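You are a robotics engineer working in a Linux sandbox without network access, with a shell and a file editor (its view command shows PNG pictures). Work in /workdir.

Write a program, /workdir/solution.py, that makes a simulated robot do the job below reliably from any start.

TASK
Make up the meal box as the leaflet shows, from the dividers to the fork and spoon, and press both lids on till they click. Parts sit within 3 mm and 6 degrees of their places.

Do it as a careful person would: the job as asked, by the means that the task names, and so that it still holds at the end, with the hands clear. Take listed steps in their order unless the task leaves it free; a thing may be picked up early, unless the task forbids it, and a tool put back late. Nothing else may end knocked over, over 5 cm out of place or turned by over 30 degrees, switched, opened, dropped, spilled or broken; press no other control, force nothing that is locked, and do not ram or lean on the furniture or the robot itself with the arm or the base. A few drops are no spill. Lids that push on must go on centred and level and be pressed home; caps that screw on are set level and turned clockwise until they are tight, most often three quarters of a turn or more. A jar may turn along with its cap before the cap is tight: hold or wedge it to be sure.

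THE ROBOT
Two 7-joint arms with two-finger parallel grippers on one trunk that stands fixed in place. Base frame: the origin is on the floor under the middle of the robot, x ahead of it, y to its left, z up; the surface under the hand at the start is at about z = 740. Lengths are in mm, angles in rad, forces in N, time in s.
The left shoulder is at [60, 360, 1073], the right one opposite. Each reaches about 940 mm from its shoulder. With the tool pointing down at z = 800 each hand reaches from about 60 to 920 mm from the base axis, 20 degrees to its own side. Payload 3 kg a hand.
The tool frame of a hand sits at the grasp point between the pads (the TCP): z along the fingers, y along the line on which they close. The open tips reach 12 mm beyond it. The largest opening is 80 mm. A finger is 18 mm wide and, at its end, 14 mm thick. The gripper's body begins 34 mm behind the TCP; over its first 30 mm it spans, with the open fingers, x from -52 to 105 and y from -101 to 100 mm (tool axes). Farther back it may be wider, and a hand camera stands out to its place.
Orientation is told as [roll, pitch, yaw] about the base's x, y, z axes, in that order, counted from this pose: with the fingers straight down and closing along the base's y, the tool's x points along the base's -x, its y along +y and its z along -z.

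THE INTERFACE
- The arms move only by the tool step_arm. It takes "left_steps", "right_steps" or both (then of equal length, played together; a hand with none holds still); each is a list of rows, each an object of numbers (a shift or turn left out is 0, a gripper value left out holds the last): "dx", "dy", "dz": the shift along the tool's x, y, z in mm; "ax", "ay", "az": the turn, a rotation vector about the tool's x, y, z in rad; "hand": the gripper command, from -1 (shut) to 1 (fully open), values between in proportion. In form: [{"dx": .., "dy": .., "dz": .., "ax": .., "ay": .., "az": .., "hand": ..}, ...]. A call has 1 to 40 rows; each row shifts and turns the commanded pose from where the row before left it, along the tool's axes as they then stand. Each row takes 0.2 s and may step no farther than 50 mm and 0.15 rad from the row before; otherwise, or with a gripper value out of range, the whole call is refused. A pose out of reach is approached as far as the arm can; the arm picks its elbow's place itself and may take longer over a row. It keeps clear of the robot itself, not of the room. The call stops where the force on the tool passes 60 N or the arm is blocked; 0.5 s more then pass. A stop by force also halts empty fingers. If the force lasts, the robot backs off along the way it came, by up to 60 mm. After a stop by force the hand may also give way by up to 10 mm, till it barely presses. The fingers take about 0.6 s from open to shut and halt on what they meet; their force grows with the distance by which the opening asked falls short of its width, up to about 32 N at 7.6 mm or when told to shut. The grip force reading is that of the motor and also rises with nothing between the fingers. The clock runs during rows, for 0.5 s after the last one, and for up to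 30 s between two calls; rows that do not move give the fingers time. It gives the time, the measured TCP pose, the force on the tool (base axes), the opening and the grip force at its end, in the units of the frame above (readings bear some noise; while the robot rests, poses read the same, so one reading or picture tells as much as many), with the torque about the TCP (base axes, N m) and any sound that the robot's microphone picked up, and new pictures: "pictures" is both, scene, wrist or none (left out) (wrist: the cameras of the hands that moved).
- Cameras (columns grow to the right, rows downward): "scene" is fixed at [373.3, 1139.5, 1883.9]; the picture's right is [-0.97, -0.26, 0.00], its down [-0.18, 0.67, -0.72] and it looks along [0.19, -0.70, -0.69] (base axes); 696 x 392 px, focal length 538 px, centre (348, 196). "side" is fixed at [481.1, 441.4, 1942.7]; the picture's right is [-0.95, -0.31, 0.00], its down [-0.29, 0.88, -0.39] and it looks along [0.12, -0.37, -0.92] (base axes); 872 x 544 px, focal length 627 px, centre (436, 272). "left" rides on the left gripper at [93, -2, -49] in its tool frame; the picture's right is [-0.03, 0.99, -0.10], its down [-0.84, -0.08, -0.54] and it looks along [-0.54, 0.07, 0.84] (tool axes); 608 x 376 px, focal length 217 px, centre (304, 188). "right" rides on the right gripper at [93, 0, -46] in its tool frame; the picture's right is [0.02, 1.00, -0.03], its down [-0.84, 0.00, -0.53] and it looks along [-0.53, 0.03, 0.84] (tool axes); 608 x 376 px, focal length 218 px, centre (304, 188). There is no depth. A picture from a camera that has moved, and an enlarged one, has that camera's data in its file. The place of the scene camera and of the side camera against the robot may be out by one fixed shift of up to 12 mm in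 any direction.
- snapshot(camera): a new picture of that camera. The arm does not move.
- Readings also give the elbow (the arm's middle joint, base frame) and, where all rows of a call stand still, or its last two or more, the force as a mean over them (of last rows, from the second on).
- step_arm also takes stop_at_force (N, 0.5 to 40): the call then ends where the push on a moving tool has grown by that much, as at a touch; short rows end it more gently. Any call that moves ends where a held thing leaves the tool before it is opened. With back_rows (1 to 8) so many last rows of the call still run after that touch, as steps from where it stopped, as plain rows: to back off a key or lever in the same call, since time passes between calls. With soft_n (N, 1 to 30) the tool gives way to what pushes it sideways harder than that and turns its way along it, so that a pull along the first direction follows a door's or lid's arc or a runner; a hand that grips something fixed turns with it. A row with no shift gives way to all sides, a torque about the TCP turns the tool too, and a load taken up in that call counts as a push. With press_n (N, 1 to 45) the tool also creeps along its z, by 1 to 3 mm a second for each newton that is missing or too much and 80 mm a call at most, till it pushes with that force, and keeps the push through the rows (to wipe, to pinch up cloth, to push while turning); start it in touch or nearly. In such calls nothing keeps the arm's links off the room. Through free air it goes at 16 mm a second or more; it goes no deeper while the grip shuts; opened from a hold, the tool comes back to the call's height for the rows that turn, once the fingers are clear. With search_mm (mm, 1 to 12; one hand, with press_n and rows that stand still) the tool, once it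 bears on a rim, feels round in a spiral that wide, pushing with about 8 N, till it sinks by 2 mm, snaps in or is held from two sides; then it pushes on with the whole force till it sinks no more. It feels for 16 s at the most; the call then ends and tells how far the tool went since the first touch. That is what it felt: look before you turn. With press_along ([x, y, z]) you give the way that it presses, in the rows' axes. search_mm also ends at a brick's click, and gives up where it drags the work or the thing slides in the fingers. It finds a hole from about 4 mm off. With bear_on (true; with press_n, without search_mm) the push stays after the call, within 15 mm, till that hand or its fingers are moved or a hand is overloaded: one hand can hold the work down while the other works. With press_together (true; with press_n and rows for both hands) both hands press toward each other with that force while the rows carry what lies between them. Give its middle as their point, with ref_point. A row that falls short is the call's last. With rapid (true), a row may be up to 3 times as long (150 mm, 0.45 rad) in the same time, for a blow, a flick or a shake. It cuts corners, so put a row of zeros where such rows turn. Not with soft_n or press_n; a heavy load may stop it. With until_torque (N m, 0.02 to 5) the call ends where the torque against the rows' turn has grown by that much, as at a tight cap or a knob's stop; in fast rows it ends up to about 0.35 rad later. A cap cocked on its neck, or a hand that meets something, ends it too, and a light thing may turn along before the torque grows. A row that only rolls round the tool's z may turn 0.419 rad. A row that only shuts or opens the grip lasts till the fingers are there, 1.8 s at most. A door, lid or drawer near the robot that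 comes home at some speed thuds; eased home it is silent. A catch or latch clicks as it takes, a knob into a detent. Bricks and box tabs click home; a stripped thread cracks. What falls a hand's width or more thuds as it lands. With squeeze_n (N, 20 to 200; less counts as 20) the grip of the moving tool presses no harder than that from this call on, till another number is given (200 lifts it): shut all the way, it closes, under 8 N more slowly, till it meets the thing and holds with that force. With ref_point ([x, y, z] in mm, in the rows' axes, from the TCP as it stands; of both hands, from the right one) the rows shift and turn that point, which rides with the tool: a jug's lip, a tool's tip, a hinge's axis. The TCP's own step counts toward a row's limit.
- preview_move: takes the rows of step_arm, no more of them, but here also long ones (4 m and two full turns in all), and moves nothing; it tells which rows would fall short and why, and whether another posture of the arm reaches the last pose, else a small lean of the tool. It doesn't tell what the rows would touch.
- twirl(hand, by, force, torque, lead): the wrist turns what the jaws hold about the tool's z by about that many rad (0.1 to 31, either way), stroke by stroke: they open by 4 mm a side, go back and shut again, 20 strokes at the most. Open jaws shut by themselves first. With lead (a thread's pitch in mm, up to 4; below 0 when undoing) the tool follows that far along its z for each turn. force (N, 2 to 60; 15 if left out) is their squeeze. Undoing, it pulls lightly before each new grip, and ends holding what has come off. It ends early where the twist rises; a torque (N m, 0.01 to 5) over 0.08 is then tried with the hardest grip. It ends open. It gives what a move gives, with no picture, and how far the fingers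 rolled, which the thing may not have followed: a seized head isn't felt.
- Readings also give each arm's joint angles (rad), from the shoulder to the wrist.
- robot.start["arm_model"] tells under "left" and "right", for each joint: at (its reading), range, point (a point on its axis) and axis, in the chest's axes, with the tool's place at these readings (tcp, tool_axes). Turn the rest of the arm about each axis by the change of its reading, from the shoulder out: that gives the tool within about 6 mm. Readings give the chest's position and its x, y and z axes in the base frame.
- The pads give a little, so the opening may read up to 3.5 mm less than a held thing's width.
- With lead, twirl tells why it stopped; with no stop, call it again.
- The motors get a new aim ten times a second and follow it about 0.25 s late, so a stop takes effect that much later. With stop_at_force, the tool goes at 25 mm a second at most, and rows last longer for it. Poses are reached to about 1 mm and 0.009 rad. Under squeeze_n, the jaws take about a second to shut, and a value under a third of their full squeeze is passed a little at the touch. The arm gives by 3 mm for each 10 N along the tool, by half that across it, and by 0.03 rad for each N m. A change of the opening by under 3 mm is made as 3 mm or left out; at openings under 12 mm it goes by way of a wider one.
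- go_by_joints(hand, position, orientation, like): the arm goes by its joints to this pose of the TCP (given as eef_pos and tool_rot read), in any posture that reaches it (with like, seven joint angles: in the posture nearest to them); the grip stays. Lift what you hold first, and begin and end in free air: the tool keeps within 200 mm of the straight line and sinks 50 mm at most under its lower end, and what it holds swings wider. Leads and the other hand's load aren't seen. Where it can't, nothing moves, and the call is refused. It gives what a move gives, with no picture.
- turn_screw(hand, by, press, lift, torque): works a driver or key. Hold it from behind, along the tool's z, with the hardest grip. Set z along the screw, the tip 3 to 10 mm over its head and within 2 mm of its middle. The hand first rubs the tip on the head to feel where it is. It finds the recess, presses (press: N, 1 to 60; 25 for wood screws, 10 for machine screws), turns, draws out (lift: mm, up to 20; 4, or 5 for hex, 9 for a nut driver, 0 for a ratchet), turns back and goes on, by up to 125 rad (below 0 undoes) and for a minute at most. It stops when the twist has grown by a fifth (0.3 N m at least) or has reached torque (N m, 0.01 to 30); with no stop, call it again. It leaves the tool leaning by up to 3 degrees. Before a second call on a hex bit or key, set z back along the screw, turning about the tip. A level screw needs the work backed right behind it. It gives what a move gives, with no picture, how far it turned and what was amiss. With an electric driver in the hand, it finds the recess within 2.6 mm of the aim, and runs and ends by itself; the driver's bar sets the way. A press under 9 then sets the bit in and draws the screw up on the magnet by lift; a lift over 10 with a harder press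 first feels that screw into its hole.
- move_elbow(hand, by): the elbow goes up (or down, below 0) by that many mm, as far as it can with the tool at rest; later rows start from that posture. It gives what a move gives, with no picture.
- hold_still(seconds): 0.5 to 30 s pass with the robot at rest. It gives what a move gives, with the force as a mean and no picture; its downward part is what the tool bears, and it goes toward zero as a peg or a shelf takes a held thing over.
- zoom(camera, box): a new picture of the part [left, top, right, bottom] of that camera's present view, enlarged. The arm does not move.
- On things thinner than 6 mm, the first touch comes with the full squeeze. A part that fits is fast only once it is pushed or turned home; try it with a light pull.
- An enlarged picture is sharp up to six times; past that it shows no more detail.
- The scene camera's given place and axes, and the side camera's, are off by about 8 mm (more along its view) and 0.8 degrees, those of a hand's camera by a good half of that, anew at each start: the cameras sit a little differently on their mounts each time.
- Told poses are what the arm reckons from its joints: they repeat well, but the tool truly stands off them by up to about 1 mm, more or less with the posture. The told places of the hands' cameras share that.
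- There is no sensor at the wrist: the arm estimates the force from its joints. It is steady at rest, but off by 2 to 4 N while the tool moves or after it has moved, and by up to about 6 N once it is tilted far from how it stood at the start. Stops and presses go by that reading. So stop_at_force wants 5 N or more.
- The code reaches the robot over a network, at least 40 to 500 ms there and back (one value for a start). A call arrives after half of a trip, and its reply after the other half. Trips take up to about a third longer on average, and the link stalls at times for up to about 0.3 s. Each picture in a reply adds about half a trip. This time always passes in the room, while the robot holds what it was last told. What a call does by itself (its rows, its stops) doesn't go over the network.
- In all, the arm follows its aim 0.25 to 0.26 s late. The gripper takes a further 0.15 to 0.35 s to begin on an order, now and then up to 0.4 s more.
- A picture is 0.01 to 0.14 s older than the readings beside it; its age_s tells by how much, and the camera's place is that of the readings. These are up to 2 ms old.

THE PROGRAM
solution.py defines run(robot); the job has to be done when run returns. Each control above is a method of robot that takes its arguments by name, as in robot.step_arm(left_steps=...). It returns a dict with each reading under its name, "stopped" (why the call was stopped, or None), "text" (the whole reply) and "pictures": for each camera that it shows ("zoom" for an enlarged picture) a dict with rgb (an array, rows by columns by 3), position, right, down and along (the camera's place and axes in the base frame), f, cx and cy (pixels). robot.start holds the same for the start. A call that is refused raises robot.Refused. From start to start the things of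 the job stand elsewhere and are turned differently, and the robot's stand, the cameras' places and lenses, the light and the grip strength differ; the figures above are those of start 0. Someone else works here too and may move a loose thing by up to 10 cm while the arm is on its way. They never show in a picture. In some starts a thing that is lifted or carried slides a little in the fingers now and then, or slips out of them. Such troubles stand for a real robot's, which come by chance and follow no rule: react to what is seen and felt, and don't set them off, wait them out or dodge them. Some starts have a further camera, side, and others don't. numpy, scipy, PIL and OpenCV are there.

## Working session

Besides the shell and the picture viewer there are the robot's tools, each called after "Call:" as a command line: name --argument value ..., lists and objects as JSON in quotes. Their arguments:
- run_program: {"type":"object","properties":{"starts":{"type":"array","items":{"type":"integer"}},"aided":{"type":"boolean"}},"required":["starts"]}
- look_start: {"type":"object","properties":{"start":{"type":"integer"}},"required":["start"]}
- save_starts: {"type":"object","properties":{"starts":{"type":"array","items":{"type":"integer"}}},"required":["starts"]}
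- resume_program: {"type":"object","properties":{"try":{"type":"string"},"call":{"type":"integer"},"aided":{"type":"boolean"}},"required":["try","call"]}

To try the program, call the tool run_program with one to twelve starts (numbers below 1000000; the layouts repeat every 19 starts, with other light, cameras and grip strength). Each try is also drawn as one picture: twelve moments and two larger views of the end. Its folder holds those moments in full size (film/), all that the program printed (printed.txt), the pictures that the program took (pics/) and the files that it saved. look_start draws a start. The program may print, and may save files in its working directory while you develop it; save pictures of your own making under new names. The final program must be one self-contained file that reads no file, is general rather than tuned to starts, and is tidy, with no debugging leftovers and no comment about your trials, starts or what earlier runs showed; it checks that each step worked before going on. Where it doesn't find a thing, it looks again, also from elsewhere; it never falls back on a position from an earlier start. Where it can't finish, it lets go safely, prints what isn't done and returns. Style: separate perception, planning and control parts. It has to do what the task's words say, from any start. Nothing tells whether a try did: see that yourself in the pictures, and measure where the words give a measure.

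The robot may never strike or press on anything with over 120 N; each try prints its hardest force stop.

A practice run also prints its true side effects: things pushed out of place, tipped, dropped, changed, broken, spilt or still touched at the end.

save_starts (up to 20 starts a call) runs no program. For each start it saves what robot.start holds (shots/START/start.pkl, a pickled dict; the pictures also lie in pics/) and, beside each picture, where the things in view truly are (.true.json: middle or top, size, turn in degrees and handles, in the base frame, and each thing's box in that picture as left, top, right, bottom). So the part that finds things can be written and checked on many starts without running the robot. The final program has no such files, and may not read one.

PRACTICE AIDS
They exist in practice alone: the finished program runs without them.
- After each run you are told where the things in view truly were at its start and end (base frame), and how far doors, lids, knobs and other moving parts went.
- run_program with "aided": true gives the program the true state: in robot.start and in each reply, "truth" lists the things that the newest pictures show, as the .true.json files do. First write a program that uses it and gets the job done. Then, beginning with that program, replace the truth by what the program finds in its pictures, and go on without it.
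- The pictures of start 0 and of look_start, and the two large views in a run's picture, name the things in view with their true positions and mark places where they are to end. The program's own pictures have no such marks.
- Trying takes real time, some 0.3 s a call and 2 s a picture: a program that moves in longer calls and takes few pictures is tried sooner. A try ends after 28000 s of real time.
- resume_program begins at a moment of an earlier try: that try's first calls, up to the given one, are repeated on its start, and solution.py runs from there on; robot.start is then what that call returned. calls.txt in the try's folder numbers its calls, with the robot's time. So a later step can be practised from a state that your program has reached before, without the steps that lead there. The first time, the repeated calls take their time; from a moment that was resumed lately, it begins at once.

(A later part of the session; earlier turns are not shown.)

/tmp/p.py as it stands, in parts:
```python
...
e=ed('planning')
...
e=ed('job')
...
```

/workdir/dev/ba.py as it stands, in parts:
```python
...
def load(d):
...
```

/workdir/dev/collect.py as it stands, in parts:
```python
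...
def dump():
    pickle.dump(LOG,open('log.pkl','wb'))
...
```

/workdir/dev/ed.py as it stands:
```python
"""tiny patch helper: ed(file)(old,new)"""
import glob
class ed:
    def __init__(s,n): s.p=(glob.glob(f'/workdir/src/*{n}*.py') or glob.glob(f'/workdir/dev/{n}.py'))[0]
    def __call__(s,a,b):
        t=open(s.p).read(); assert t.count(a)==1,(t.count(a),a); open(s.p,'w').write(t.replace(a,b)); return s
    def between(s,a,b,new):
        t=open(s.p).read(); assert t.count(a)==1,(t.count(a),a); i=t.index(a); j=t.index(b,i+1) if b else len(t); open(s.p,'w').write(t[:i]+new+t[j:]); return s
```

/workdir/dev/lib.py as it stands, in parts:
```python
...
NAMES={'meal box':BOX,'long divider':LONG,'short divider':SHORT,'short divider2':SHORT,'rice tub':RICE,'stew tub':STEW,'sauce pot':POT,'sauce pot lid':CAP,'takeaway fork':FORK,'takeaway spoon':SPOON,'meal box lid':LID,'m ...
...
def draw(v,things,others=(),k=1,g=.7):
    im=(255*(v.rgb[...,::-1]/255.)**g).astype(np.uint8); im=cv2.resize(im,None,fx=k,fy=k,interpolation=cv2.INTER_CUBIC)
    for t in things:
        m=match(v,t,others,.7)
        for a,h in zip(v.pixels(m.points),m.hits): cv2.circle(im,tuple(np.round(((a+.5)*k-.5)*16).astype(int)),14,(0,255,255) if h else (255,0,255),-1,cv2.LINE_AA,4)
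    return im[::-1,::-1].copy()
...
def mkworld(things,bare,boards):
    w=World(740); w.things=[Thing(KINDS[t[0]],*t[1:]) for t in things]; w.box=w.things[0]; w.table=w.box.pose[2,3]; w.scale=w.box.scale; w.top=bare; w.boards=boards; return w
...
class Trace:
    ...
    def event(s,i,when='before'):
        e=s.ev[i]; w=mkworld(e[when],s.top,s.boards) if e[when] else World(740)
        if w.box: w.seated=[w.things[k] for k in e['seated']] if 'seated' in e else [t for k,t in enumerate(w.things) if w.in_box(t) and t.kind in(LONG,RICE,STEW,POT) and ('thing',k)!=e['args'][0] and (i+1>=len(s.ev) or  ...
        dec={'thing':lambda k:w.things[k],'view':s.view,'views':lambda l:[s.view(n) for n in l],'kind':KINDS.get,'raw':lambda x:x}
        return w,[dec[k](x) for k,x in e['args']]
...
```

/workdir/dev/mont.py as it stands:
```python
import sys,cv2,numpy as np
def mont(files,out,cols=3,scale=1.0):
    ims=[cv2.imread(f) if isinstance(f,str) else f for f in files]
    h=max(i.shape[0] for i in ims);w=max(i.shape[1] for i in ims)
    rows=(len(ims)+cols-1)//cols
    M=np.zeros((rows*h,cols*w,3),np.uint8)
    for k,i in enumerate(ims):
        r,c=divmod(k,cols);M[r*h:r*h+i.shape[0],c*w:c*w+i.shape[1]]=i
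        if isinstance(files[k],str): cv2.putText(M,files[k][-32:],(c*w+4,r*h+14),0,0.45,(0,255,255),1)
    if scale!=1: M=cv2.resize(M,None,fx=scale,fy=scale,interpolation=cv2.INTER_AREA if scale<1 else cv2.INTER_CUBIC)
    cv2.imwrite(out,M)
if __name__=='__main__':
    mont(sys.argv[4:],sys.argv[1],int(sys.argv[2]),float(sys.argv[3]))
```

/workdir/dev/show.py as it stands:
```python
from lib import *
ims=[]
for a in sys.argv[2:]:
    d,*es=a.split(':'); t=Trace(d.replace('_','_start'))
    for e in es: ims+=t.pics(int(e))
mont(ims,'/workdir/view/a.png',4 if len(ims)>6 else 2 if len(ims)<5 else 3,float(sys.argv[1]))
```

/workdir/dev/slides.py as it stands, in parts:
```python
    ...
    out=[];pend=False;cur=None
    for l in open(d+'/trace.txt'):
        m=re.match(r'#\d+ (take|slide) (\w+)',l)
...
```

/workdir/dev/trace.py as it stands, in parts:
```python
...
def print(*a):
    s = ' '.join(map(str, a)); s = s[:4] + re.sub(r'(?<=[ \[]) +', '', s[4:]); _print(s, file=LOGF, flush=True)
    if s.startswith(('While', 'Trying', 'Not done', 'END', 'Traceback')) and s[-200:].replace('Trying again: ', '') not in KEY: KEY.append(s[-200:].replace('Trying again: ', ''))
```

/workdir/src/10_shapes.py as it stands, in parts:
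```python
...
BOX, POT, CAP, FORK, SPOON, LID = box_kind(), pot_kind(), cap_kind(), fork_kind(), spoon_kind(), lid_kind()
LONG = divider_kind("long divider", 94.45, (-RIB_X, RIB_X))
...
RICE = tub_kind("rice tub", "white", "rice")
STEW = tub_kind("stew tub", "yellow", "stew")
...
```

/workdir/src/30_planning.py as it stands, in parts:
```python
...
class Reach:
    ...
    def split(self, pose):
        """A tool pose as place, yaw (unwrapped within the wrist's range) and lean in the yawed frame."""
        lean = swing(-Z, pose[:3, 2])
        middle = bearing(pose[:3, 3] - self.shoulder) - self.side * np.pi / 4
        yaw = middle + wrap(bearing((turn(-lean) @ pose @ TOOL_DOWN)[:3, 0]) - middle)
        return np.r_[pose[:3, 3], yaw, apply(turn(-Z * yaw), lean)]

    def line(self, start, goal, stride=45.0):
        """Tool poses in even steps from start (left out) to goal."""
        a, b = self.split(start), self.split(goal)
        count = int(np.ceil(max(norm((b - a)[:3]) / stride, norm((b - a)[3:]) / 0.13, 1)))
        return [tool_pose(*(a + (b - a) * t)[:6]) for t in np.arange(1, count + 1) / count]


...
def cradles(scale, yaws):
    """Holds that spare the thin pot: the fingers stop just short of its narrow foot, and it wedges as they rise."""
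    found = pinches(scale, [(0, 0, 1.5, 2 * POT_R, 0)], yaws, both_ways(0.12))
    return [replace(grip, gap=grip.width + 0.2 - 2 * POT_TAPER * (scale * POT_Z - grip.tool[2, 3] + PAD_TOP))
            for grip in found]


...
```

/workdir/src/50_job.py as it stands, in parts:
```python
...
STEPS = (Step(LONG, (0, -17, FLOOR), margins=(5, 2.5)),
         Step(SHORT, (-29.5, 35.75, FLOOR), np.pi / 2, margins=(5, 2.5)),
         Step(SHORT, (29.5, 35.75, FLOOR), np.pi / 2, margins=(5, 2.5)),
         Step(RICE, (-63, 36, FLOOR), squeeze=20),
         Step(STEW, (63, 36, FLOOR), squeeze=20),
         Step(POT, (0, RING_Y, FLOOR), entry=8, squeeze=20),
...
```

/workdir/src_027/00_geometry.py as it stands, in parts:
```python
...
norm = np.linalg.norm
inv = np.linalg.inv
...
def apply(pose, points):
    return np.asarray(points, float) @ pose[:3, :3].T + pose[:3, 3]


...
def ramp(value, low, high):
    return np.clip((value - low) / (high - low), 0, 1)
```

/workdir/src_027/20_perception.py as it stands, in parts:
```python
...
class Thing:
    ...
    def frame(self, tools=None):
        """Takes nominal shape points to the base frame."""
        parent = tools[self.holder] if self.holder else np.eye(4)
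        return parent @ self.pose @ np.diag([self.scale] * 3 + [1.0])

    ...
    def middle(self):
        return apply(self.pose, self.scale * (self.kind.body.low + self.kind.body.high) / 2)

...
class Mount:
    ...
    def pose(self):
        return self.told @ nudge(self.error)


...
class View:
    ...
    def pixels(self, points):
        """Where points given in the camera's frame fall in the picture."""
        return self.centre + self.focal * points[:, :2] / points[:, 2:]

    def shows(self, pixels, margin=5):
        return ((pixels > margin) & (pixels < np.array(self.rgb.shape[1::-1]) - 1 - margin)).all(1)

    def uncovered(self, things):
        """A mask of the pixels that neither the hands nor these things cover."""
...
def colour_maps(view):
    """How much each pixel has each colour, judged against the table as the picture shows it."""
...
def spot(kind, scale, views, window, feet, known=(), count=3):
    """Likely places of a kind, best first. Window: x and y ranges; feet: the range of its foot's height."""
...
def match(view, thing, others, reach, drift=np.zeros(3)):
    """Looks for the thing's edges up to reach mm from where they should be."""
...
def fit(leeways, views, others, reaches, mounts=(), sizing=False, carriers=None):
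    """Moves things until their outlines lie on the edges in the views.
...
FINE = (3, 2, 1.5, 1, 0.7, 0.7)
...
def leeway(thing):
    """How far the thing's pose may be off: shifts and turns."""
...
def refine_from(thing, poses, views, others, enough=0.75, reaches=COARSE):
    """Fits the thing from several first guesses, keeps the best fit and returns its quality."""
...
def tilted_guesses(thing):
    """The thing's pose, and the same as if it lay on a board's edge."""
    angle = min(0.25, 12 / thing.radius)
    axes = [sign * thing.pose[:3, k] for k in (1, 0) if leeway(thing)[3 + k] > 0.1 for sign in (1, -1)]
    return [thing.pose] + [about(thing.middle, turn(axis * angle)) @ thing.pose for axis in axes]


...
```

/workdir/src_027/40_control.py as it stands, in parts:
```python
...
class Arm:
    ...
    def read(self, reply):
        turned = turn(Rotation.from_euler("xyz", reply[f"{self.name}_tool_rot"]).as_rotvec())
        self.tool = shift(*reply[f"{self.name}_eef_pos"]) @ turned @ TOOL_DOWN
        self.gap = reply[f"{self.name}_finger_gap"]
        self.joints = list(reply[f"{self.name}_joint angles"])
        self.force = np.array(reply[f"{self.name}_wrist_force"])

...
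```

View /workdir/view/a.png

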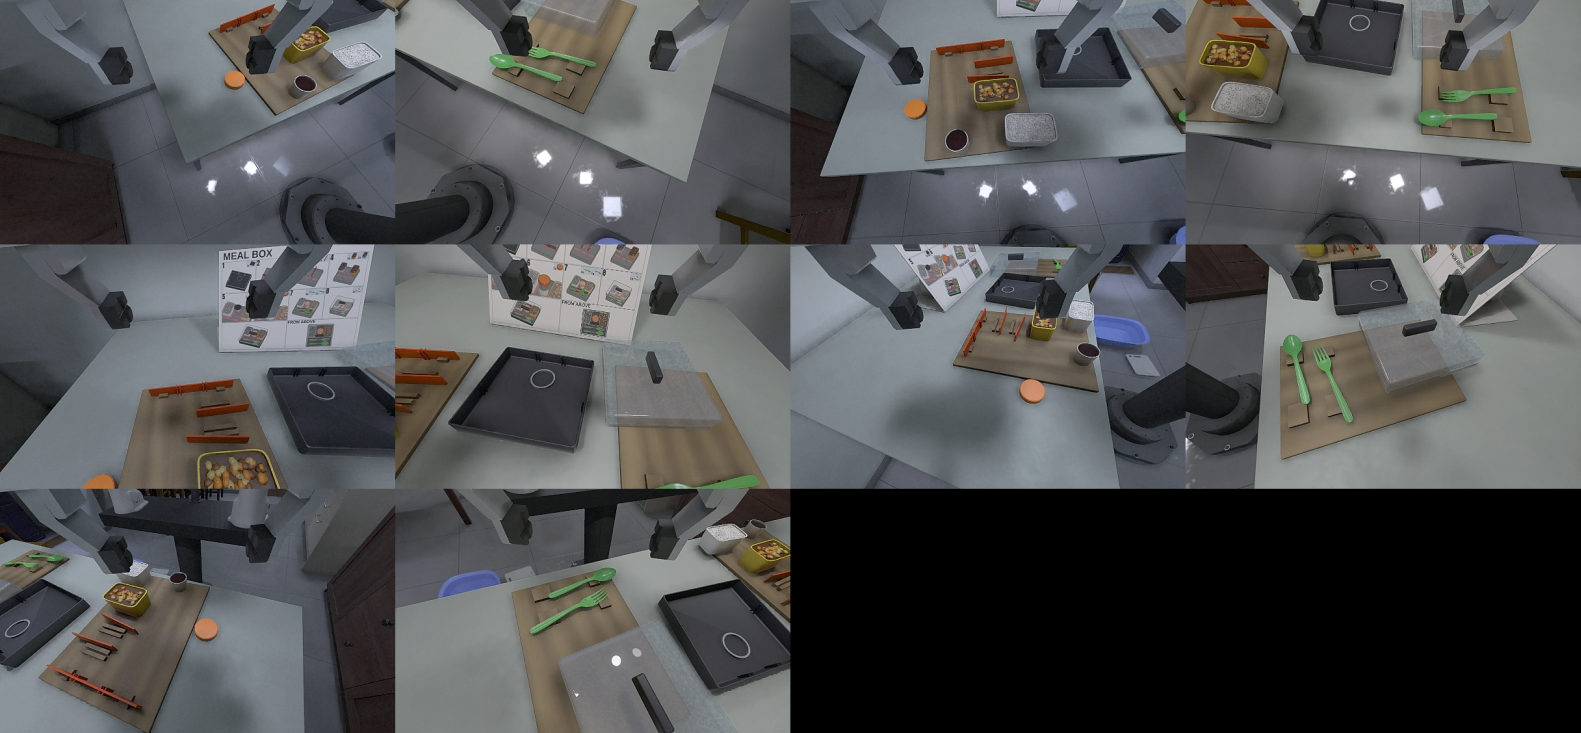

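```bash
cd /workdir/dev; cat > cols.py <<'EOF'
from lib import *
import collections
runs={}
for d in sorted(glob.glob('/workdir/runs/0*')):
    if os.path.exists(d+'/trace.pkl') and os.path.exists(d+'/pics'):
        try:
            t=Trace(d)
            if t.ev[0]['name']=='find_box': runs[int(d.split('start')[1])]=d
        except Exception as e: pass
out=collections.defaultdict(list)
for s,d in sorted(runs.items()):
    t=Trace(d); ids=[i for i,e in enumerate(t.ev) if e['name']=='identify']; last=max(i for k,i in enumerate(ids) if i==ids[0]+k)
    try: _,a=t.event(ids[0])
    except Exception as e: print(s,e); continue
    w=mkworld(t.ev[min(last+1,len(t.ev)-1)]['before'],t.top,t.boards); views=a[1]
    L=[]
    for v in views:
        logs=np.log(cv2.GaussianBlur(v.rgb.astype(np.float32),(0,0),.6)+8); sm=logs[::4,::4].reshape(-1,3); sm=sm[sm[:,2]>=np.percentile(sm[:,2],60)]; logs-=np.median(sm,0)
        L.append(np.dstack([logs.mean(2),logs[...,0]-logs[...,1],logs[...,1]-logs[...,2]]))
    def samp(P,col,others):
        r=[]
        for v,l in zip(views,L):
            p=apply(inv(v.camera),P); p=p[(p[:,2]>30)&(p[:,2]<480)]; px=v.pixels(p); px=px[v.shows(px)].round().astype(int); m=v.uncovered(others); px=px[m[px[:,1],px[:,0]]>0]
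            r.append(np.c_[l[px[:,1],px[:,0]],colour_maps(v)[col][px[:,1],px[:,0]]])
        r=np.vstack(r); return np.r_[np.median(r[:,:3],0),r[:,3].mean()]
    for th in w.things:
        if th.kind in (LONG,CAP,SPOON,STEW,RICE,POT,BOX,LID): out[th.kind.name].append((s,*samp(apply(th.frame(),np.array(th.kind.pattern.on,float)),th.kind.pattern.colour,[])))
    c=np.argwhere(cv2.erode(w.boards,np.ones((9,9))))[::40]
    if len(c): out['board'].append((s,*samp(np.c_[c*2.5+(420,-720),np.full(len(c),w.table+9.5)],'board',w.things)))
pickle.dump(dict(out),open('cols.pkl','wb'))
import matplotlib; matplotlib.use('Agg')
EOF
sed -i '$d' cols.py; python3 cols.py; cat > cols2.py <<'EOF'
import pickle,numpy as np,cv2
o=pickle.load(open('cols.pkl','rb')); im=np.full((800,1300,3),255,np.uint8)
C={'long divider':(0,0,200),'pot lid':(0,140,255),'spoon':(0,160,0),'stew tub':(0,180,180),'rice tub':(150,150,150),'sauce pot':(120,0,120),'box':(0,0,0),'box lid':(255,0,0),'board':(60,110,150)}
P=lambda u,v:(int(450+u*450),int(650-v*400))
for x in np.arange(-1,1.9,.25): cv2.line(im,P(x,-1),P(x,2),(220,)*3); cv2.putText(im,f"{x:.2f}",P(x,-.33),0,.4,(0,0,0))
for y in np.arange(-.25,1.7,.25): cv2.line(im,P(-1,y),P(2,y),(220,)*3); cv2.putText(im,f"{y:.2f}",P(-1,y),0,.4,(0,0,0))
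for k,v in o.items():
    v=np.array(v); print(k,len(v),'light',v[:,1].min().round(2),v[:,1].max().round(2),'weakest',[(int(r[0]),round(float(r[4]),2)) for r in v[np.argsort(v[:,4])[:5]]],'med',np.median(v[:,4]).round(2))
    for r in v: cv2.putText(im,str(int(r[0])),P(r[2],r[3]),0,.35,C[k])
cv2.imwrite('../view/a.png',im)
EOF
python3 cols2.py
```

```text
box 46 light -1.47 -0.9 weakest [(30, 0.86), (22, 0.87), (41, 0.88), (0, 0.9), (47, 0.9)] med 0.97
long divider 46 light -1.49 -0.8 weakest [(13, 0.32), (46, 0.36), (22, 0.49), (17, 0.52), (19, 0.64)] med 0.94
rice tub 45 light -0.03 0.53 weakest [(14, 0.39), (25, 0.44), (21, 0.53), (1, 0.58), (22, 0.62)] med 0.75
stew tub 45 light -1.01 -0.56 weakest [(22, 0.78), (6, 0.81), (2, 0.82), (3, 0.84), (41, 0.85)] med 0.95
sauce pot 45 light -2.07 -1.44 weakest [(28, 0.69), (47, 0.75), (30, 0.76), (39, 0.78), (20, 0.79)] med 0.91
pot lid 45 light -0.88 -0.05 weakest [(27, 0.75), (0, 0.81), (38, 0.82), (3, 0.82), (32, 0.84)] med 0.99
spoon 45 light -0.72 -0.13 weakest [(11, 0.82), (36, 0.84), (17, 0.86), (30, 0.87), (9, 0.88)] med 0.99
box lid 45 light -1.63 -1.01 weakest [(47, 0.74), (28, 0.74), (5, 0.75), (9, 0.76), (24, 0.79)] med 0.96
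board 46 light -0.64 -0.28 weakest [(26, 0.75), (7, 0.75), (45, 0.77), (22, 0.78), (0, 0.8)] med 0.87
```

View /workdir/view/a.png

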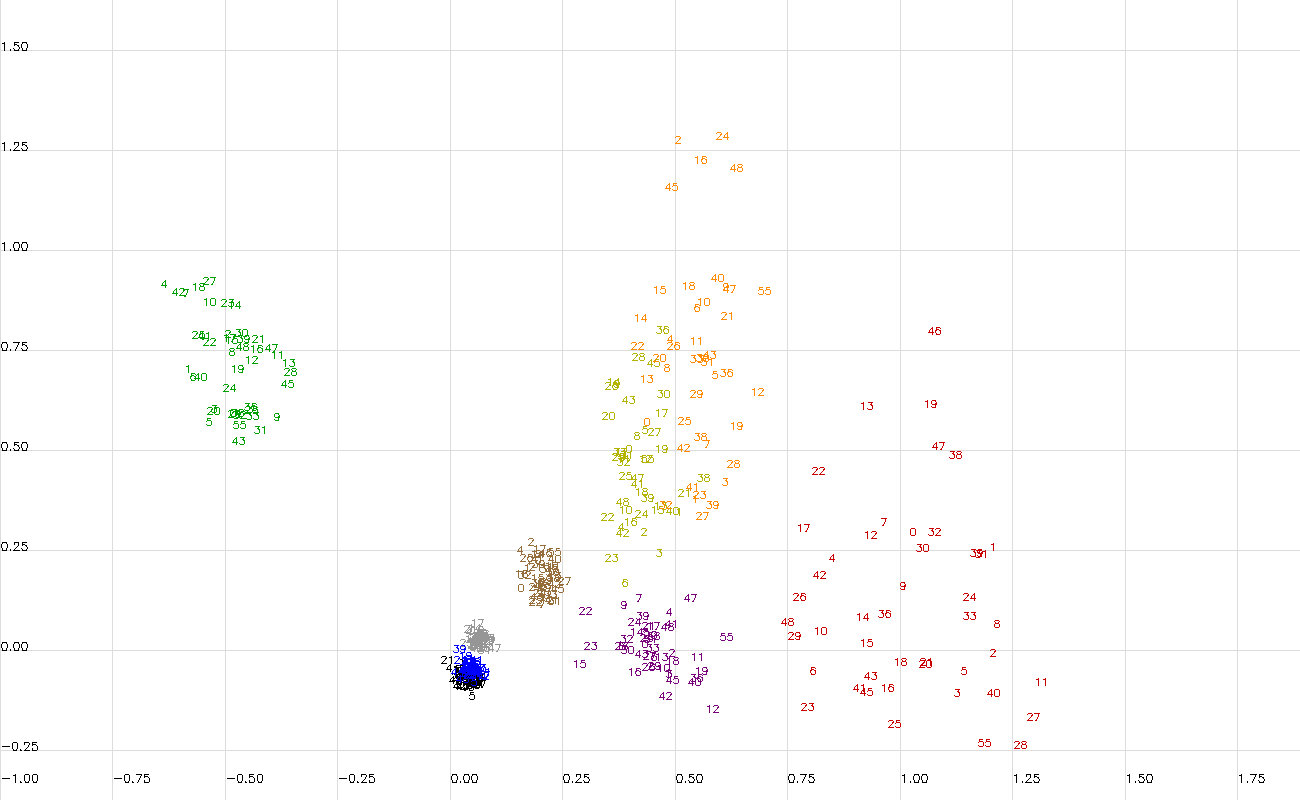

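```bash
cd /workdir && cat > /tmp/p.py <<'EOF'
import sys; sys.path.insert(0,'/workdir/dev')
from ed import ed
e=ed('perception')
e('"red": ramp(u - v, 0.25, 0.5) * ramp(u, 0.35, 0.55) * ramp(logs[..., 0], -1.5, -1.1),','"red": ramp(u - 0.25 * np.maximum(v, 0), 0.35, 0.55) * ramp(logs[..., 0], -1.5, -1.1),')
e('''        best, best_merit = None, 0.85
        for score, thing in spot(kind, self.scale, views, window, (self.table - 1, self.table + highest), known):
''','''        masked = [thing for thing in known if thing is not self.box or kind.pattern.colour in ("dark", "sauce")]
        best, best_merit = None, 0.85
        for score, thing in spot(kind, self.scale, views, window, (self.table - 1, self.table + highest), masked):
''')
EOF
python3 /tmp/p.py; cd dev; cat > idreg.py <<'EOF'
"""idreg.py PART - repeats the survey's identification on all recorded runs; prints merits of the true and best false candidates"""
from lib import *
runs={}
for d in sorted(glob.glob('/workdir/runs/0*')):
    if os.path.exists(d+'/trace.pkl') and os.path.exists(d+'/pics'):
        try:
            if Trace(d).ev[0]['name']=='find_box': runs[int(d.split('start')[1])]=d
        except Exception as e: pass
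out={}
for s,d in sorted(runs.items())[int(sys.argv[1])::2]:
    t=Trace(d); i=[i for i,e in enumerate(t.ev) if e['name']=='identify'][0]; w,a=t.event(i); views=a[1]; row=[]
    for step in STEPS:
        kind=step.kind; masked=[x for x in w.things if x is not w.box or kind.pattern.colour in ('dark','sauce')]
        c=sorted([(sc+refine_from(th,tilted_guesses(th),views,w.things),sc,th) for sc,th in spot(kind,w.scale,views,w.WINDOW,(w.table-1,w.table+20),masked)],key=lambda x:-x[0])
        T=[np.array(q['centre']) for v in views for q in v.truth or [] if NAMES.get(q['name']) is kind]
        err=[min([norm((x-th.middle)[:2]) for x in T],default=-1) for _,_,th in c]
        row.append((kind.name,c[0][0],c[0][1],err[0],max([m for (m,_,_),e in zip(c,err) if e>25],default=0))); w.things.append(c[0][2])
    out[s]=row; pickle.dump(out,open(f'idreg{sys.argv[1]}.pkl','wb'))
EOF
cat > idreg_show.py <<'EOF'
import pickle,numpy as np
o={**pickle.load(open('idreg0.pkl','rb')),**pickle.load(open('idreg1.pkl','rb'))}; print(len(o))
for k in range(10):
    r=[(s,*v[k][1:]) for s,v in o.items()]; f=lambda l:' '.join(f"{a}:{b:.2f}" for a,b in l)
    print(f"{o[r[0][0]][k][0]:14}",'lowest',f([(x[0],x[1]) for x in sorted(r,key=lambda x:x[1])[:3]]),'| err',f([(x[0],x[3]) for x in sorted(r,key=lambda x:-x[3])[:2]]),'| false',f([(x[0],x[4]) for x in sorted(r,key=lambda x:-x[4])[:3]]),'| margin',f([(x[0],x[1]-x[4]) for x in sorted(r,key=lambda x:x[1]-x[4])[:2]]))
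EOF
python3 redo.py 028_43:35:37; (python3 idreg.py 0 & python3 idreg.py 1; wait); python3 idreg_show.py
```

```text
46
long divider   lowest 26:1.36 28:1.39 27:1.39 | err 1:1.57 36:1.43 | false 39:1.16 20:1.16 23:1.14 | margin 0:0.41 20:0.42
short divider  lowest 40:1.36 18:1.40 3:1.42 | err 26:1.60 7:1.45 | false 48:1.00 22:0.93 18:0.89 | margin 18:0.51 22:0.53
short divider  lowest 12:1.25 21:1.25 33:1.30 | err 46:1.75 36:1.41 | false 29:1.03 27:1.02 48:1.00 | margin 20:0.37 9:0.40
rice tub       lowest 14:0.86 26:0.91 22:1.00 | err 41:4.64 3:4.13 | false 14:0.43 0:0.00 2:0.00 | margin 14:0.42 26:0.91
stew tub       lowest 28:1.33 9:1.38 48:1.39 | err 0:2.22 48:1.79 | false 0:0.00 2:0.00 4:0.00 | margin 28:1.33 9:1.38
sauce pot      lowest 25:0.98 28:1.17 30:1.25 | err 25:4.62 3:2.03 | false 7:0.74 18:0.74 12:0.72 | margin 25:0.44 18:0.53
pot lid        lowest 27:1.37 0:1.40 38:1.40 | err 1:2.07 36:1.92 | false 0:0.00 2:0.00 4:0.00 | margin 27:1.37 0:1.40
fork           lowest 18:1.70 21:1.71 40:1.71 | err 0:3.77 6:2.35 | false 17:1.52 32:1.49 20:1.49 | margin 17:0.21 36:0.25
spoon          lowest 11:1.29 30:1.30 42:1.51 | err 11:2.12 10:1.81 | false 0:0.79 55:0.76 15:0.76 | margin 30:0.62 11:0.66
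box lid        lowest 48:1.54 25:1.62 31:1.65 | err 27:1.78 18:1.72 | false 10:0.98 42:0.94 0:0.71 | margin 42:0.81 10:0.82Traceback (most recent call last):
  File "/workdir/dev/redo.py", line 17, in <module>
    w,x=t.event(i); e=t.ev[i]; r=getattr(w,e['name'])(*x); w2,x2=t.event(i,'after')
                                 ~~~~~~~~~~~~~~~~~~~~^^^^
  File "/workdir/src/20_perception.py", line 471, in identify
    known = [thing for thing in self.things if thing not in apart_from]
                                               ^^^^^^^^^^^^^^^^^^^^^^^
TypeError: argument of type 'NoneType' is not iterable
```

```bash
cd /workdir/dev; cat > t_z.py <<'EOF'
from lib import *
ims=[]
for arg in sys.argv[1:]:
    s,nm=arg.split(':'); d=[d for d in sorted(glob.glob(f'/workdir/runs/0*_start{s}')) if os.path.exists(d+'/trace.pkl') and Trace(d).ev[0]['name']=='find_box'][-1]
    t=Trace(d); i=[i for i,e in enumerate(t.ev) if e['name']=='identify' and nm in e['args'][0][1]][0]
    w,a=t.event(i); kind,views=a[:2]; masked=[x for x in w.things if x is not w.box or kind.pattern.colour in ('dark','sauce')]
    for score,th in spot(kind,w.scale,views,w.WINDOW,(w.table-1,w.table+20),masked,count=1):
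        m=th.middle; q=refine_from(th,tilted_guesses(th),views,w.things); print(d[-11:],i,kind.name,round(score,2),m,round(q,2),th.middle,th.pose[2,:3])
        T=[x for v in views for x in v.truth or [] if NAMES.get(x['name']) is kind]; print(T[0]['centre'],T[0].get('tilt'))
        k=0
        for v in views:
            p=apply(inv(v.camera),th.middle[None]); px=v.pixels(p)
            if 0<p[0,2]<480 and v.shows(px,40)[0] and k<5:
                im=draw(v,[th],w.things,k=3)[::-1,::-1]; x,y=(px[0]*3).astype(int); ims.append(im[y-120:y+120,x-120:x+120][::-1,::-1].copy()); k+=1
        ims+=[np.zeros((240,240,3),np.uint8)]*(5-k)
cv2.imwrite('/workdir/view/a.png',np.vstack([np.hstack(ims[i:i+5]) for i in range(0,len(ims),5)]))
EOF
python3 t_z.py 14:rice 26:rice 22:rice 25:sauce
```

```text
014_start14 7 rice tub 0.34 [620.57 375.65 762.55] 0.51 [614.93 376.6  760.94] [-0.02 -0.    1.  ]
[615.0, 377.0, 761.0] 0
027_start26 7 rice tub 0.47 [652.55 116.09 772.08] 0.43 [649.41 116.88 770.09] [-0.01 -0.01  1.  ]
[649.0, 117.0, 770.0] 0
026_start22 7 rice tub 0.51 [707.56 613.85 771.64] 0.49 [707.73 615.54 771.4 ] [-0.08  0.02  1.  ]
[706.0, 618.0, 773.0] 0
026_start25 9 sauce pot 0.63 [620.69 597.43 765.41] 0.34 [622.15 597.47 764.15] [ 0.01 -0.07  1.  ]
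[621.0, 593.0, 759.0] 17
```

View /workdir/view/a.png

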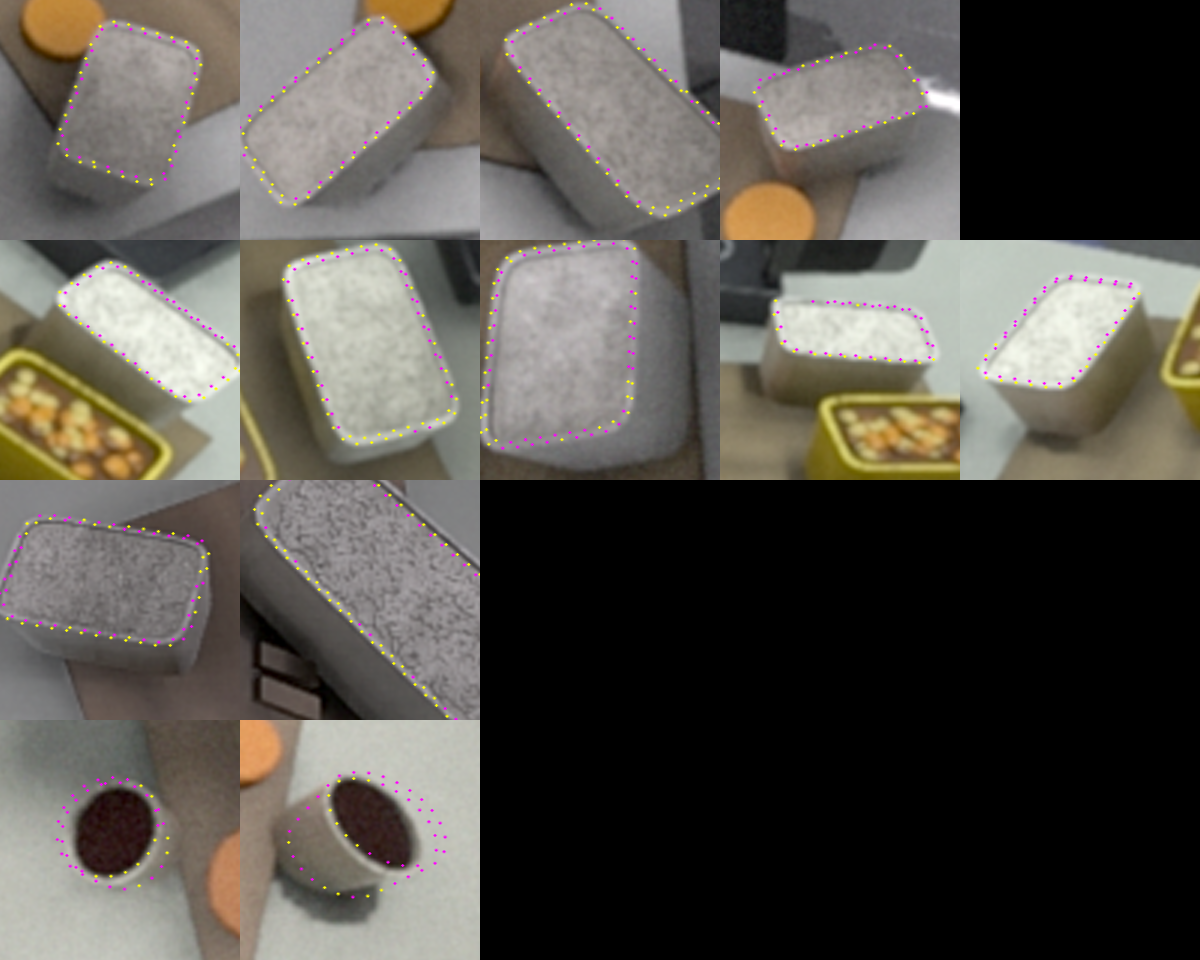

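```bash
cd /workdir/dev; sed -n 371,374p ../runs/028_start40/calls.txt | cut -c1-200; cat > t_p.py <<'EOF'
from lib import *
import re
for d in sorted(glob.glob('/workdir/runs/02[78]_*')):
    t=Trace(d); ids=[i for i,e in enumerate(t.ev) if e['name']=='measure' and e['after'][e['args'][0][1]][0]=='sauce pot']
    if not ids: continue
    w,(th,vs)=t.event(ids[0],'after'); s=th.scale; fit({th:leeway(th)},vs,w.things,FINE,sizing=True)
    g=cradles(s,[0.])[0].gap; txt=open(d+'/trace.txt').read(); k=txt.index('take sauce pot'); seg=txt[k:k+1500].split('\n')
    print(d[-11:],round(s,3),round(th.scale/s,3),round(g,2),seg[1].split('z')[1][:16],re.findall(r'g(\d+\.\d)','\n'.join(seg[:14]))[:6])
EOF
python3 t_p.py
```

```text
1-# Notes (dev only)
2:- Leaflet identical in all 20 starts: long div, 2 short div, rice (box -x) + stew (+x), pot, pot lid, fork (y~-33.5) + spoon (y~-66.6) heads to +x, lid.
3-- Box frame = truth yaw; ring at +y. All sizes scale by one factor (0.92..1.08); start 0 = 1.0. Layout = start % 19.
4-- Reach with upright tool ~801 mm from shoulder (88 + 719 chain, TCP 207 below wrist). Long divider / lid may be at 880 -> lean needed. Box often out of reach of one arm -> move it (loose, lifts by wall with 20 N, moving is no side effect).
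5-- Commanded pose persists between calls (reset to reached when short / stopped). Stiction +-0.7 mm, 0.009 rad.
--
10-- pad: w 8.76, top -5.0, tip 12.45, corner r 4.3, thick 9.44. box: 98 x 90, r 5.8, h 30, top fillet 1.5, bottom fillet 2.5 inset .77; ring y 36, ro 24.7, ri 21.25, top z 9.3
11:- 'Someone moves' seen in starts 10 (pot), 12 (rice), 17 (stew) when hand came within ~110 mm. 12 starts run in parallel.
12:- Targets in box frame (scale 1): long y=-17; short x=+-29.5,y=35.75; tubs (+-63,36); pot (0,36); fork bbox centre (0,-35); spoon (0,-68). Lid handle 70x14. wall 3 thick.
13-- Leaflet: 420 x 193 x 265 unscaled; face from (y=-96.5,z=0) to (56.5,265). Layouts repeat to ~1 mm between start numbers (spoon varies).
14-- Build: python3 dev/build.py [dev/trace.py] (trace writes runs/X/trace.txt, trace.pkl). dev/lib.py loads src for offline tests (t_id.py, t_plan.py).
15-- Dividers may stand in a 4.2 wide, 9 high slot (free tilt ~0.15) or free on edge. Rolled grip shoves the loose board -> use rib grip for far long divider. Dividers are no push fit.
--
371 728.4 s step_arm
372 730.0 s step_arm
373 731.8 s step_arm
374 733.5 s step_arm
027_start19 0.998 1.0 42.08 [0.0, 0.0, -1.0] ['56.0', '42.0', '42.3', '42.3', '42.0']
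027_start23 0.922 1.0 39.07 [0.0, 0.0, -1.0] ['52.8', '38.8', '38.8', '38.8', '38.8', '43.0']
027_start24 1.014 0.999 42.69 [0.0, 0.0, -1.0] ['57.0', '43.0', '43.0', '43.0', '43.0', '47.1']
027_start26 0.937 0.999 39.68 [0.0, 0.0, -1.0] ['54.0', '40.0', '37.2', '37.2', '37.2']
027_start27 1.074 1.002 45.06 [0.0, 0.0, -1.0] ['59.6', '44.8', '44.8', '44.8', '44.8', '49.8']
027_start29 1.042 1.0 43.8 [0.0, 0.0, -1.0] ['57.4', '43.3', '43.7', '43.7', '43.7', '48.6']
027_start30 0.961 0.999 40.62 [0.0, 0.0, -1.0] ['54.8', '40.7', '40.9', '40.9', '40.7', '44.7']
027_start31 0.979 0.997 41.31 [0.0, 0.0, -1.0] ['54.9', '40.9', '41.2', '41.2', '41.2', '46.2']
027_start32 1.067 1.0 44.78 [0.0, 0.0, -1.0] ['59.0', '45.1', '43.3', '43.3', '43.3']
027_start33 0.957 0.999 40.44 [0.0, 0.0, -1.0] ['54.0', '40.0', '40.0', '40.0', '40.0', '44.1']
027_start36 0.937 0.999 39.69 [0.0, 0.0, -1.0] ['54.0', '40.0', '40.0', '40.0', '40.0', '44.0']
027_start55 0.938 0.997 39.73 [0.0, 0.0, -1.0] ['54.1', '40.0', '40.0', '40.0', '40.0', '44.0']
028_start32 1.068 1.0 44.79 [0.0, 0.0, -1.0] ['59.0', '45.1']
028_start36 0.937 1.001 39.69 [0.0, 0.0, -1.0] ['54.0', '40.0', '40.0', '40.0', '40.0', '44.0']
028_start38 0.998 0.998 42.06 [0.0, 0.0, -1.0] ['56.0', '42.0', '42.2', '42.2', '42.1']
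028_start39 0.981 0.999 41.42 [0.0, 0.0, -1.0] ['55.0', '41.0', '41.0', '41.0', '41.0', '45.1']
028_start40 1.037 0.999 43.6 [0.0, 0.0, -1.0] ['58.0', '44.1', '58.0', '44.1', '58.0', '44.1']
028_start41 0.998 0.997 42.09 [0.0, 0.0, -1.0] ['56.0', '42.0', '42.0', '42.0', '42.0', '45.8']
028_start42 0.923 0.999 39.13 [0.0, 0.0, -1.0] ['53.0', '39.0', '39.0', '39.0', '39.0', '43.3']
028_start45 0.936 1.0 39.65 [0.0, 0.0, -1.0] ['52.7', '39.4', '39.4', '39.4', '39.4', '43.5']
028_start47 1.018 0.997 42.86 [0.0, 0.0, -1.0] ['57.0', '42.9', '42.9', '42.9', '42.9', '47.0']
028_start48 1.044 0.999 43.89 [0.0, 0.0, -1.0] ['57.8', '43.7', '43.9', '43.9', '43.7', '48.7']
```

```bash
cd /workdir; grep -A32 -m1 "take sauce pot" runs/028_start32/trace.txt | cut -c1-170; sed -n '/^def silhouette/,/^def quality/p' src/20_perception.py | sed -n '18,135p'
```

```text
#204 take sauce pot[776.4 368.3 770.6]
   pick left [0. 0. 14.1] z[0.0, 0.0, -1.0] open 59 cost 0.0
  E48 missing sauce pot[776.4 368.3 770.6] -> ['sauce pot[776.4 368.3 770.6]'] d[0. -0. 0. 0. -0. 0.] | sauce:24/143 pot l:61/44
Trying again: the sauce pot is not where it was.
#208 search sauce pot[776.4 368.3 770.6]
  E49 identify ['sauce pot[776.4 368.3 770.6]'] -> sauce pot[683.5 335.5 770.9] | 
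  E50 refind sauce pot[683.5 335.5 770.9] -> True d[-92.7 -38. 0.7 -10.3 2. 0.9] | 
  E51 measure sauce pot[683.5 338.2 770.8] -> True d[0.6 5.9 0.7 10.4 -2. 1. ] | sauce:98/280,99/287
#218 take sauce pot[683.5 338.2 770.8]
   pick left [0. 0. 14.1] z[0.0, 0.0, -1.0] open 59 cost 0.0
  E52 missing sauce pot[683.5 338.2 770.8] -> d[0. 0. 0. 0. 0. 0.] | sauce:91/143 pot l:89/73
   #223 l stop_8 z766.4 F[-2 0 1] g59.0 
   #224 l squee200 z766.5 F[-1 0 1] g45.1 
#225 put left
  E53 measure_load sauce pot(held) -> True d[-0. -0. -8.5 -0. -0.2 0.4] | sauce:96/26,100/62,98/84,100/166
  E54 match_up sauce pot(held) box[682. -43.2 759.9] -> d[-0.1 -0. -0.2 0. 0.3 0.4] d[0. 0. 0. 0. 0. -0.] | sauce:100/26,100/62,100/84,100/166 box:96/201,92/61,99/185,100
  E55 measure_load sauce pot(held) -> True d[0. 0. 0.2 -0. -0.2 0.3] | sauce:97/29,100/63,99/84,99/185
  E56 match_up sauce pot(held) box[681.8 -43.2 759.9] -> d[-0. -0. -0.1 -0. 0.2 -0.1] d[0. 0. 0. 0. -0. 0.] | sauce:100/28,100/62,98/92,100/204 box:97/206,92/71,100/200,1
   #238 l stop_8 z788.0 F[-2 0 1] g45.1 
   #239 l stop_8 z780.7 F[-2 0 0] g45.1 
   #240 l stop_8 z769.7 F[-1 -1 1] g45.1 
   lowered to -0.6 [0.4 -0.4 0.6 -0. 0. -0.3]
   #241 l squee200 z769.7 F[-1 -1 2] g50.2 
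  E57 measure box[681.9 -43.5 759.9] -> True d[-0.3 0. -0. 0. 0. 0. ] | box:99/190,79/167 long :82/51,81/109
  E58 measure sauce pot[646. -55.8 766. ] -> True d[0.7 1.1 0.7 0.3 0. -1.3] | sauce:70/97,81/96
MISFIT sauce pot [-0.3 -0.4 -0.4] [-0.3 -0.1 0. ]
  E59 measure pot lid[673.8 435.9 749.4] -> True d[0.4 -0.1 -1.9 0.4 -1.6 2.3] | pot l:57/161,70/160
#251 take pot lid[673.8 435.9 749.4]
   pick left [0. 0. 15.7] z[0.0, 0.0, -1.0] open 67 cost 0.0
  E60 missing pot lid[673.8 435.9 749.4] -> d[0. 0. 0. -0. -0. -0.] | pot l:92/72
   #256 l stop_8 z759.2 F[-2 2 1] g67.1 
   #257 l squee20 z759.2 F[-1 1 1] g53.5 
#258 put left
    t = (stations - run[side]) / lengths[side]
    t = (t * a[side, 2] / (t * a[side, 2] + (1 - t) * b[side, 2]))[:, None]
    points = a[side] * (1 - t) + b[side] * t
    keep = view.shows(view.pixels(points))
    points, side = points[keep], side[keep]
    beside = view.pixels(points) + normals[side] * (-0.01 if overlap else 1.5)
    outside = np.maximum.reduceat(beside @ normals.T - (view.pixels(a) * normals).sum(1), first[:-1], axis=1) > 0
    keep = ~outside.any(1) if overlap else outside.all(1)
    return points[keep], normals[side[keep]]


def unhidden(view, points, tone, others):
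    """Which outline points (camera frame) are neither hidden by another thing nor camouflaged."""
    clear = np.ones(len(points), bool)
    rays = points / norm(points, axis=1, keepdims=True)
    camera = view.camera
    for other in others:
        to_other = inv(other.frame(view.tools)) @ camera
        body = other.kind.opaque or other.kind.body
        middle = apply(inv(to_other), (body.low + body.high) / 2)
        near = clear & (middle @ middle - (rays @ middle) ** 2 < (other.radius + 2) ** 2)
        if near.any():
            ends = points[near] + rays[near] * (300 if other.kind in CAMOUFLAGE.get(tone, ()) else -3)
            clear[near] = ~body.hides(to_other[:3, 3], apply(to_other, ends), 0.8)
    return clear


def find_edges(view, pixels, normals, tone, reach):
    """How far along each normal the tone falls off, and by how much."""
    steps = np.arange(-reach - 3, reach + 4.0)
    profile = 0.0
    for aside in (-1.5, 0, 1.5):
        at = pixels[:, None] + steps[:, None] * normals[:, None] + aside * (normals[:, ::-1] * (-1, 1))[:, None]
        profile = profile + cv2.remap(view.rgb, at.astype(np.float32), None, cv2.INTER_LINEAR,
                                      borderMode=cv2.BORDER_REPLICATE) / 3
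    offset, measure = TONES[tone]
    level = measure(*np.moveaxis(np.log(profile + offset), -1, 0))
    drop = (level[:, 1:-5] + level[:, 2:-4] - level[:, 4:-2] - level[:, 5:-1]) / 2
    if tone == "any":
        drop = np.minimum(np.abs(drop), 0.2 + 0.1 * np.abs(drop))
    rows = np.arange(len(pixels))
    best = np.argmax(drop * np.exp(-0.5 * (steps[3:-3] / reach) ** 2), axis=1)
    window = profile[rows[:, None], best[:, None] + np.arange(7)]
    slope = np.maximum((np.diff(window, axis=1) * (window[:, 5] - window[:, 1])[:, None]).sum(2), 0) ** 2 + 1e-9
    return steps[3:-3][best] + slope @ (np.arange(6) - 2.5) / slope.sum(1), drop[rows, best]


@dataclass
class Match:
    """A thing's visible outline in one view, against the edges found near it."""
    points: np.ndarray
    normals: np.ndarray
    offsets: np.ndarray
    weights: np.ndarray
    hits: np.ndarray


def match(view, thing, others, reach, drift=np.zeros(3)):
    """Looks for the thing's edges up to reach mm from where they should be."""
    to_camera = shift(*drift) @ inv(view.camera) @ thing.frame(view.tools)
    hands = [h for h in view.hands if h.holder != view.hand or FINGER is h.kind is not thing.kind]
    others = [other for other in others if other is not thing] + hands
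    found = [(np.zeros((0, 3)), np.zeros((0, 2)), np.zeros(0), np.zeros(0), np.zeros(0, bool))]
    for outline in thing.kind.outlines:
        points, normals = silhouette(view, [apply(to_camera, piece) for piece in outline.pieces], outline.overlap)
        clear = unhidden(view, points, outline.tone, others)
        if clear.sum() < 3:
            continue
        points, normals = points[clear], normals[clear]
        per_mm = view.focal / np.median(points[:, 2])
        span = int(np.clip(reach * per_mm, 2, 90))
        offsets, drop = find_edges(view, view.pixels(points), normals, outline.tone, span)
        weights = ramp(drop, 0.06, 0.26) / (1 + (offsets / (0.25 * span + 0.2)) ** 2) ** 2 / (1 + 0.4 * span) ** 2
        found.append((points, normals, offsets, weights, (drop > 0.07) & (np.abs(offsets) < max(1.0, 0.6 * per_mm))))
    return Match(*map(np.concatenate, zip(*found)))


def view_drifts(views, holder):
    """For each view, the key and expected size of its camera's shift off the reckoned place.

    Where a held thing is fitted, all is taken as its own arm reckons it, so that only the other arm is off.
    """
    return {view: (view.hand, 0.05 if view.hand == holder else 0.8) if holder else (view, 0.25) for view in views}


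def fit(leeways, views, others, reaches, mounts=(), sizing=False, carriers=None):
    """Moves things until their outlines lie on the edges in the views.

    leeways gives each thing's expected error: shifts and turns along its axes, or its holder's; carriers tells which
    things also go along with another of them. The errors of the given camera mounts (for which the fingers serve as
    well) and the things' size can be fitted along with them.
    Returns, for each thing, a row (outline points on an edge, outline points in sight) for each view.
    """
    drifts = view_drifts(views, next((thing.holder for thing in leeways if thing.holder), None))
    spreads = {**leeways, **{key: [size] * 3 for key, size in drifts.values()},
               **{mount: [3, 3, 8, 0.006, 0.006, 0.006] for mount in mounts}, "size": [0.05 if sizing else 1e-6]}
    limits = np.cumsum([0] + [len(spread) for spread in spreads.values()])
    slots = {key: np.arange(a, b) for key, a, b in zip(spreads, limits, limits[1:])}
    stiffness = 1 / np.concatenate(list(spreads.values())) ** 2
    state = np.zeros(limits[-1])
    for mount in mounts:
        state[slots[mount]] = mount.error
    begun = {thing: (thing.pose, thing.scale) for thing in leeways}
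    movers = {thing: [thing] + ([carriers[thing]] if thing in (carriers or ()) else []) for thing in leeways}
    pivots = {t: np.eye(4) if t.holder else shift(*(t.middle - t.pose[:3, 3])) @ t.pose for t in leeways}
    tally = {thing: np.zeros((len(views), 2)) for thing in leeways}
    for reach in reaches:
        normal, pull = np.diag(stiffness), -stiffness * state
        for index, view in enumerate(views):
            drift = drifts[view][0]
            for thing in list(leeways) + (view.fingers if view.mount in mounts else []):
                found = match(view, thing, others, reach, state[slots[drift]] * (thing.holder != view.hand))
                points, depth = found.points, found.points[:, 2:]
                slope = view.focal / depth * np.c_[found.normals, -(found.normals * points[:, :2] / depth).sum(1)]
                columns = {drift: slope} if thing.holder != view.hand else {}
                if view.mount in mounts:
                    columns[view.mount] = -np.c_[slope, np.cross(points, slope)]
                if thing in leeways:
```

```bash
cd /workdir/dev; cat > missq.py <<'EOF'
import glob,re,collections,sys
P=collections.defaultdict(list); M=collections.defaultdict(list); L=collections.defaultdict(list)
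for f in sorted(sum([glob.glob(f'/workdir/runs/{a}_*/trace.txt') for a in sys.argv[1:]],[])):
    s=f.split('/')[-2].replace('start','')
    for l in open(f):
        m=re.match(r'\s+E(\d+) missing ([a-z ]+)\[.*\| (.*)',l)
        if m:
            q=re.findall(r'(?:^| )'+m[2][:5]+r':(\d+)/(\d+)',m[3])
            if q and int(q[0][1])>20: P[m[2]].append((max(int(x[0]) for x in q),s+':'+m[1]))
        m=re.match(r'\s+E(\d+) measure ([a-z ]+)\[.*-> (\w+).*\| [a-z ]+:(\S*)',l)
        if m: M[m[2]].append((min(int(x.split('/')[0]) for x in m[4].split(',')),m[3][0],s+':'+m[1]))
        m=re.match(r'\s+E(\d+) measure_load ([a-z ]+)\(.*-> (\w+).*\| [a-z ]+:(\S*)',l)
        if m: a=[list(map(int,x.split('/'))) for x in m[4].split(',')]; L[m[2]].append((round(sum(p*n for p,n in a)/max(1,sum(n for p,n in a))),s+':'+m[1]))
for k in P: print('missing',k,*[f"{q}"+(f"({s})" if 15<q<55 else '') for q,s in sorted(P[k])[:7]])
for k in M: print('measure',k,*[f"{q}({s})" for q,t,s in sorted(M[k]) if t=='T'][:4])
for k in L: print('load',k,*[f"{q}({s})" for q,s in sorted(L[k])][:3])
EOF
python3 missq.py 026 027 028; python3 show.py 1.3 028_32:89
```

```text
missing box 6 70 88 90 91 91 91
missing long divider 80 84 85 85 86 88 90
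missing short divider 3 3 3 14 77 78 81
missing rice tub 62 63 69 70 71 71 74
missing stew tub 73 82 82 83 83 84 84
missing sauce pot 5 24(028_32:48) 62 64 75 75 76
missing pot lid 23(027_30:54) 43(027_30:58) 48(027_27:54) 62 69 69 70
missing fork 85 86 87 88 89 89 90
missing spoon 77 85 88 90 90 90 90
missing box lid 95 96 98 98 98 100 100
measure box 0(026_22:95) 1(028_42:103) 2(027_30:93) 3(026_21:93)
measure long divider 63(027_26:22) 73(028_45:22) 77(026_17:22) 80(027_24:17)
measure short divider 39(028_40:23) 40(028_40:35) 41(026_22:23) 43(028_40:44)
measure rice tub 76(028_48:40) 87(026_23:42) 89(026_21:40) 89(027_23:44)
measure stew tub 68(027_29:50) 72(026_28:48) 75(026_19:71) 80(026_25:46)
measure sauce pot 60(027_24:52) 63(026_25:47) 63(027_27:47) 64(026_33:56)
measure pot lid 44(028_48:61) 50(027_27:60) 57(028_32:59) 58(027_32:55)
measure fork 69(027_26:84) 71(027_27:78) 71(028_36:87) 73(026_11:63)
measure spoon 51(026_21:84) 61(027_32:149) 62(027_26:80) 65(026_28:86)
measure box lid 60(026_23:101) 64(026_25:83) 65(027_23:87) 83(028_41:90)
load long divider 78(028_36:19) 83(027_36:19) 90(028_41:19)
load short divider 85(028_40:64) 91(028_36:25) 93(027_36:25)
load rice tub 57(026_20:37) 63(026_22:37) 63(027_36:37)
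load stew tub 71(028_32:43) 80(028_47:43) 83(027_36:43)
load sauce pot 61(028_38:49) 62(026_21:49) 62(027_31:49)
load pot lid 3(027_27:55) 13(027_31:55) 21(028_39:55)
load fork 71(026_25:63) 73(027_23:67) 73(027_24:63)
load spoon 4(026_55:71) 65(026_23:81) 65(027_33:75)
load box lid 64(028_32:94) 67(028_32:92) 81(026_22:93)
```

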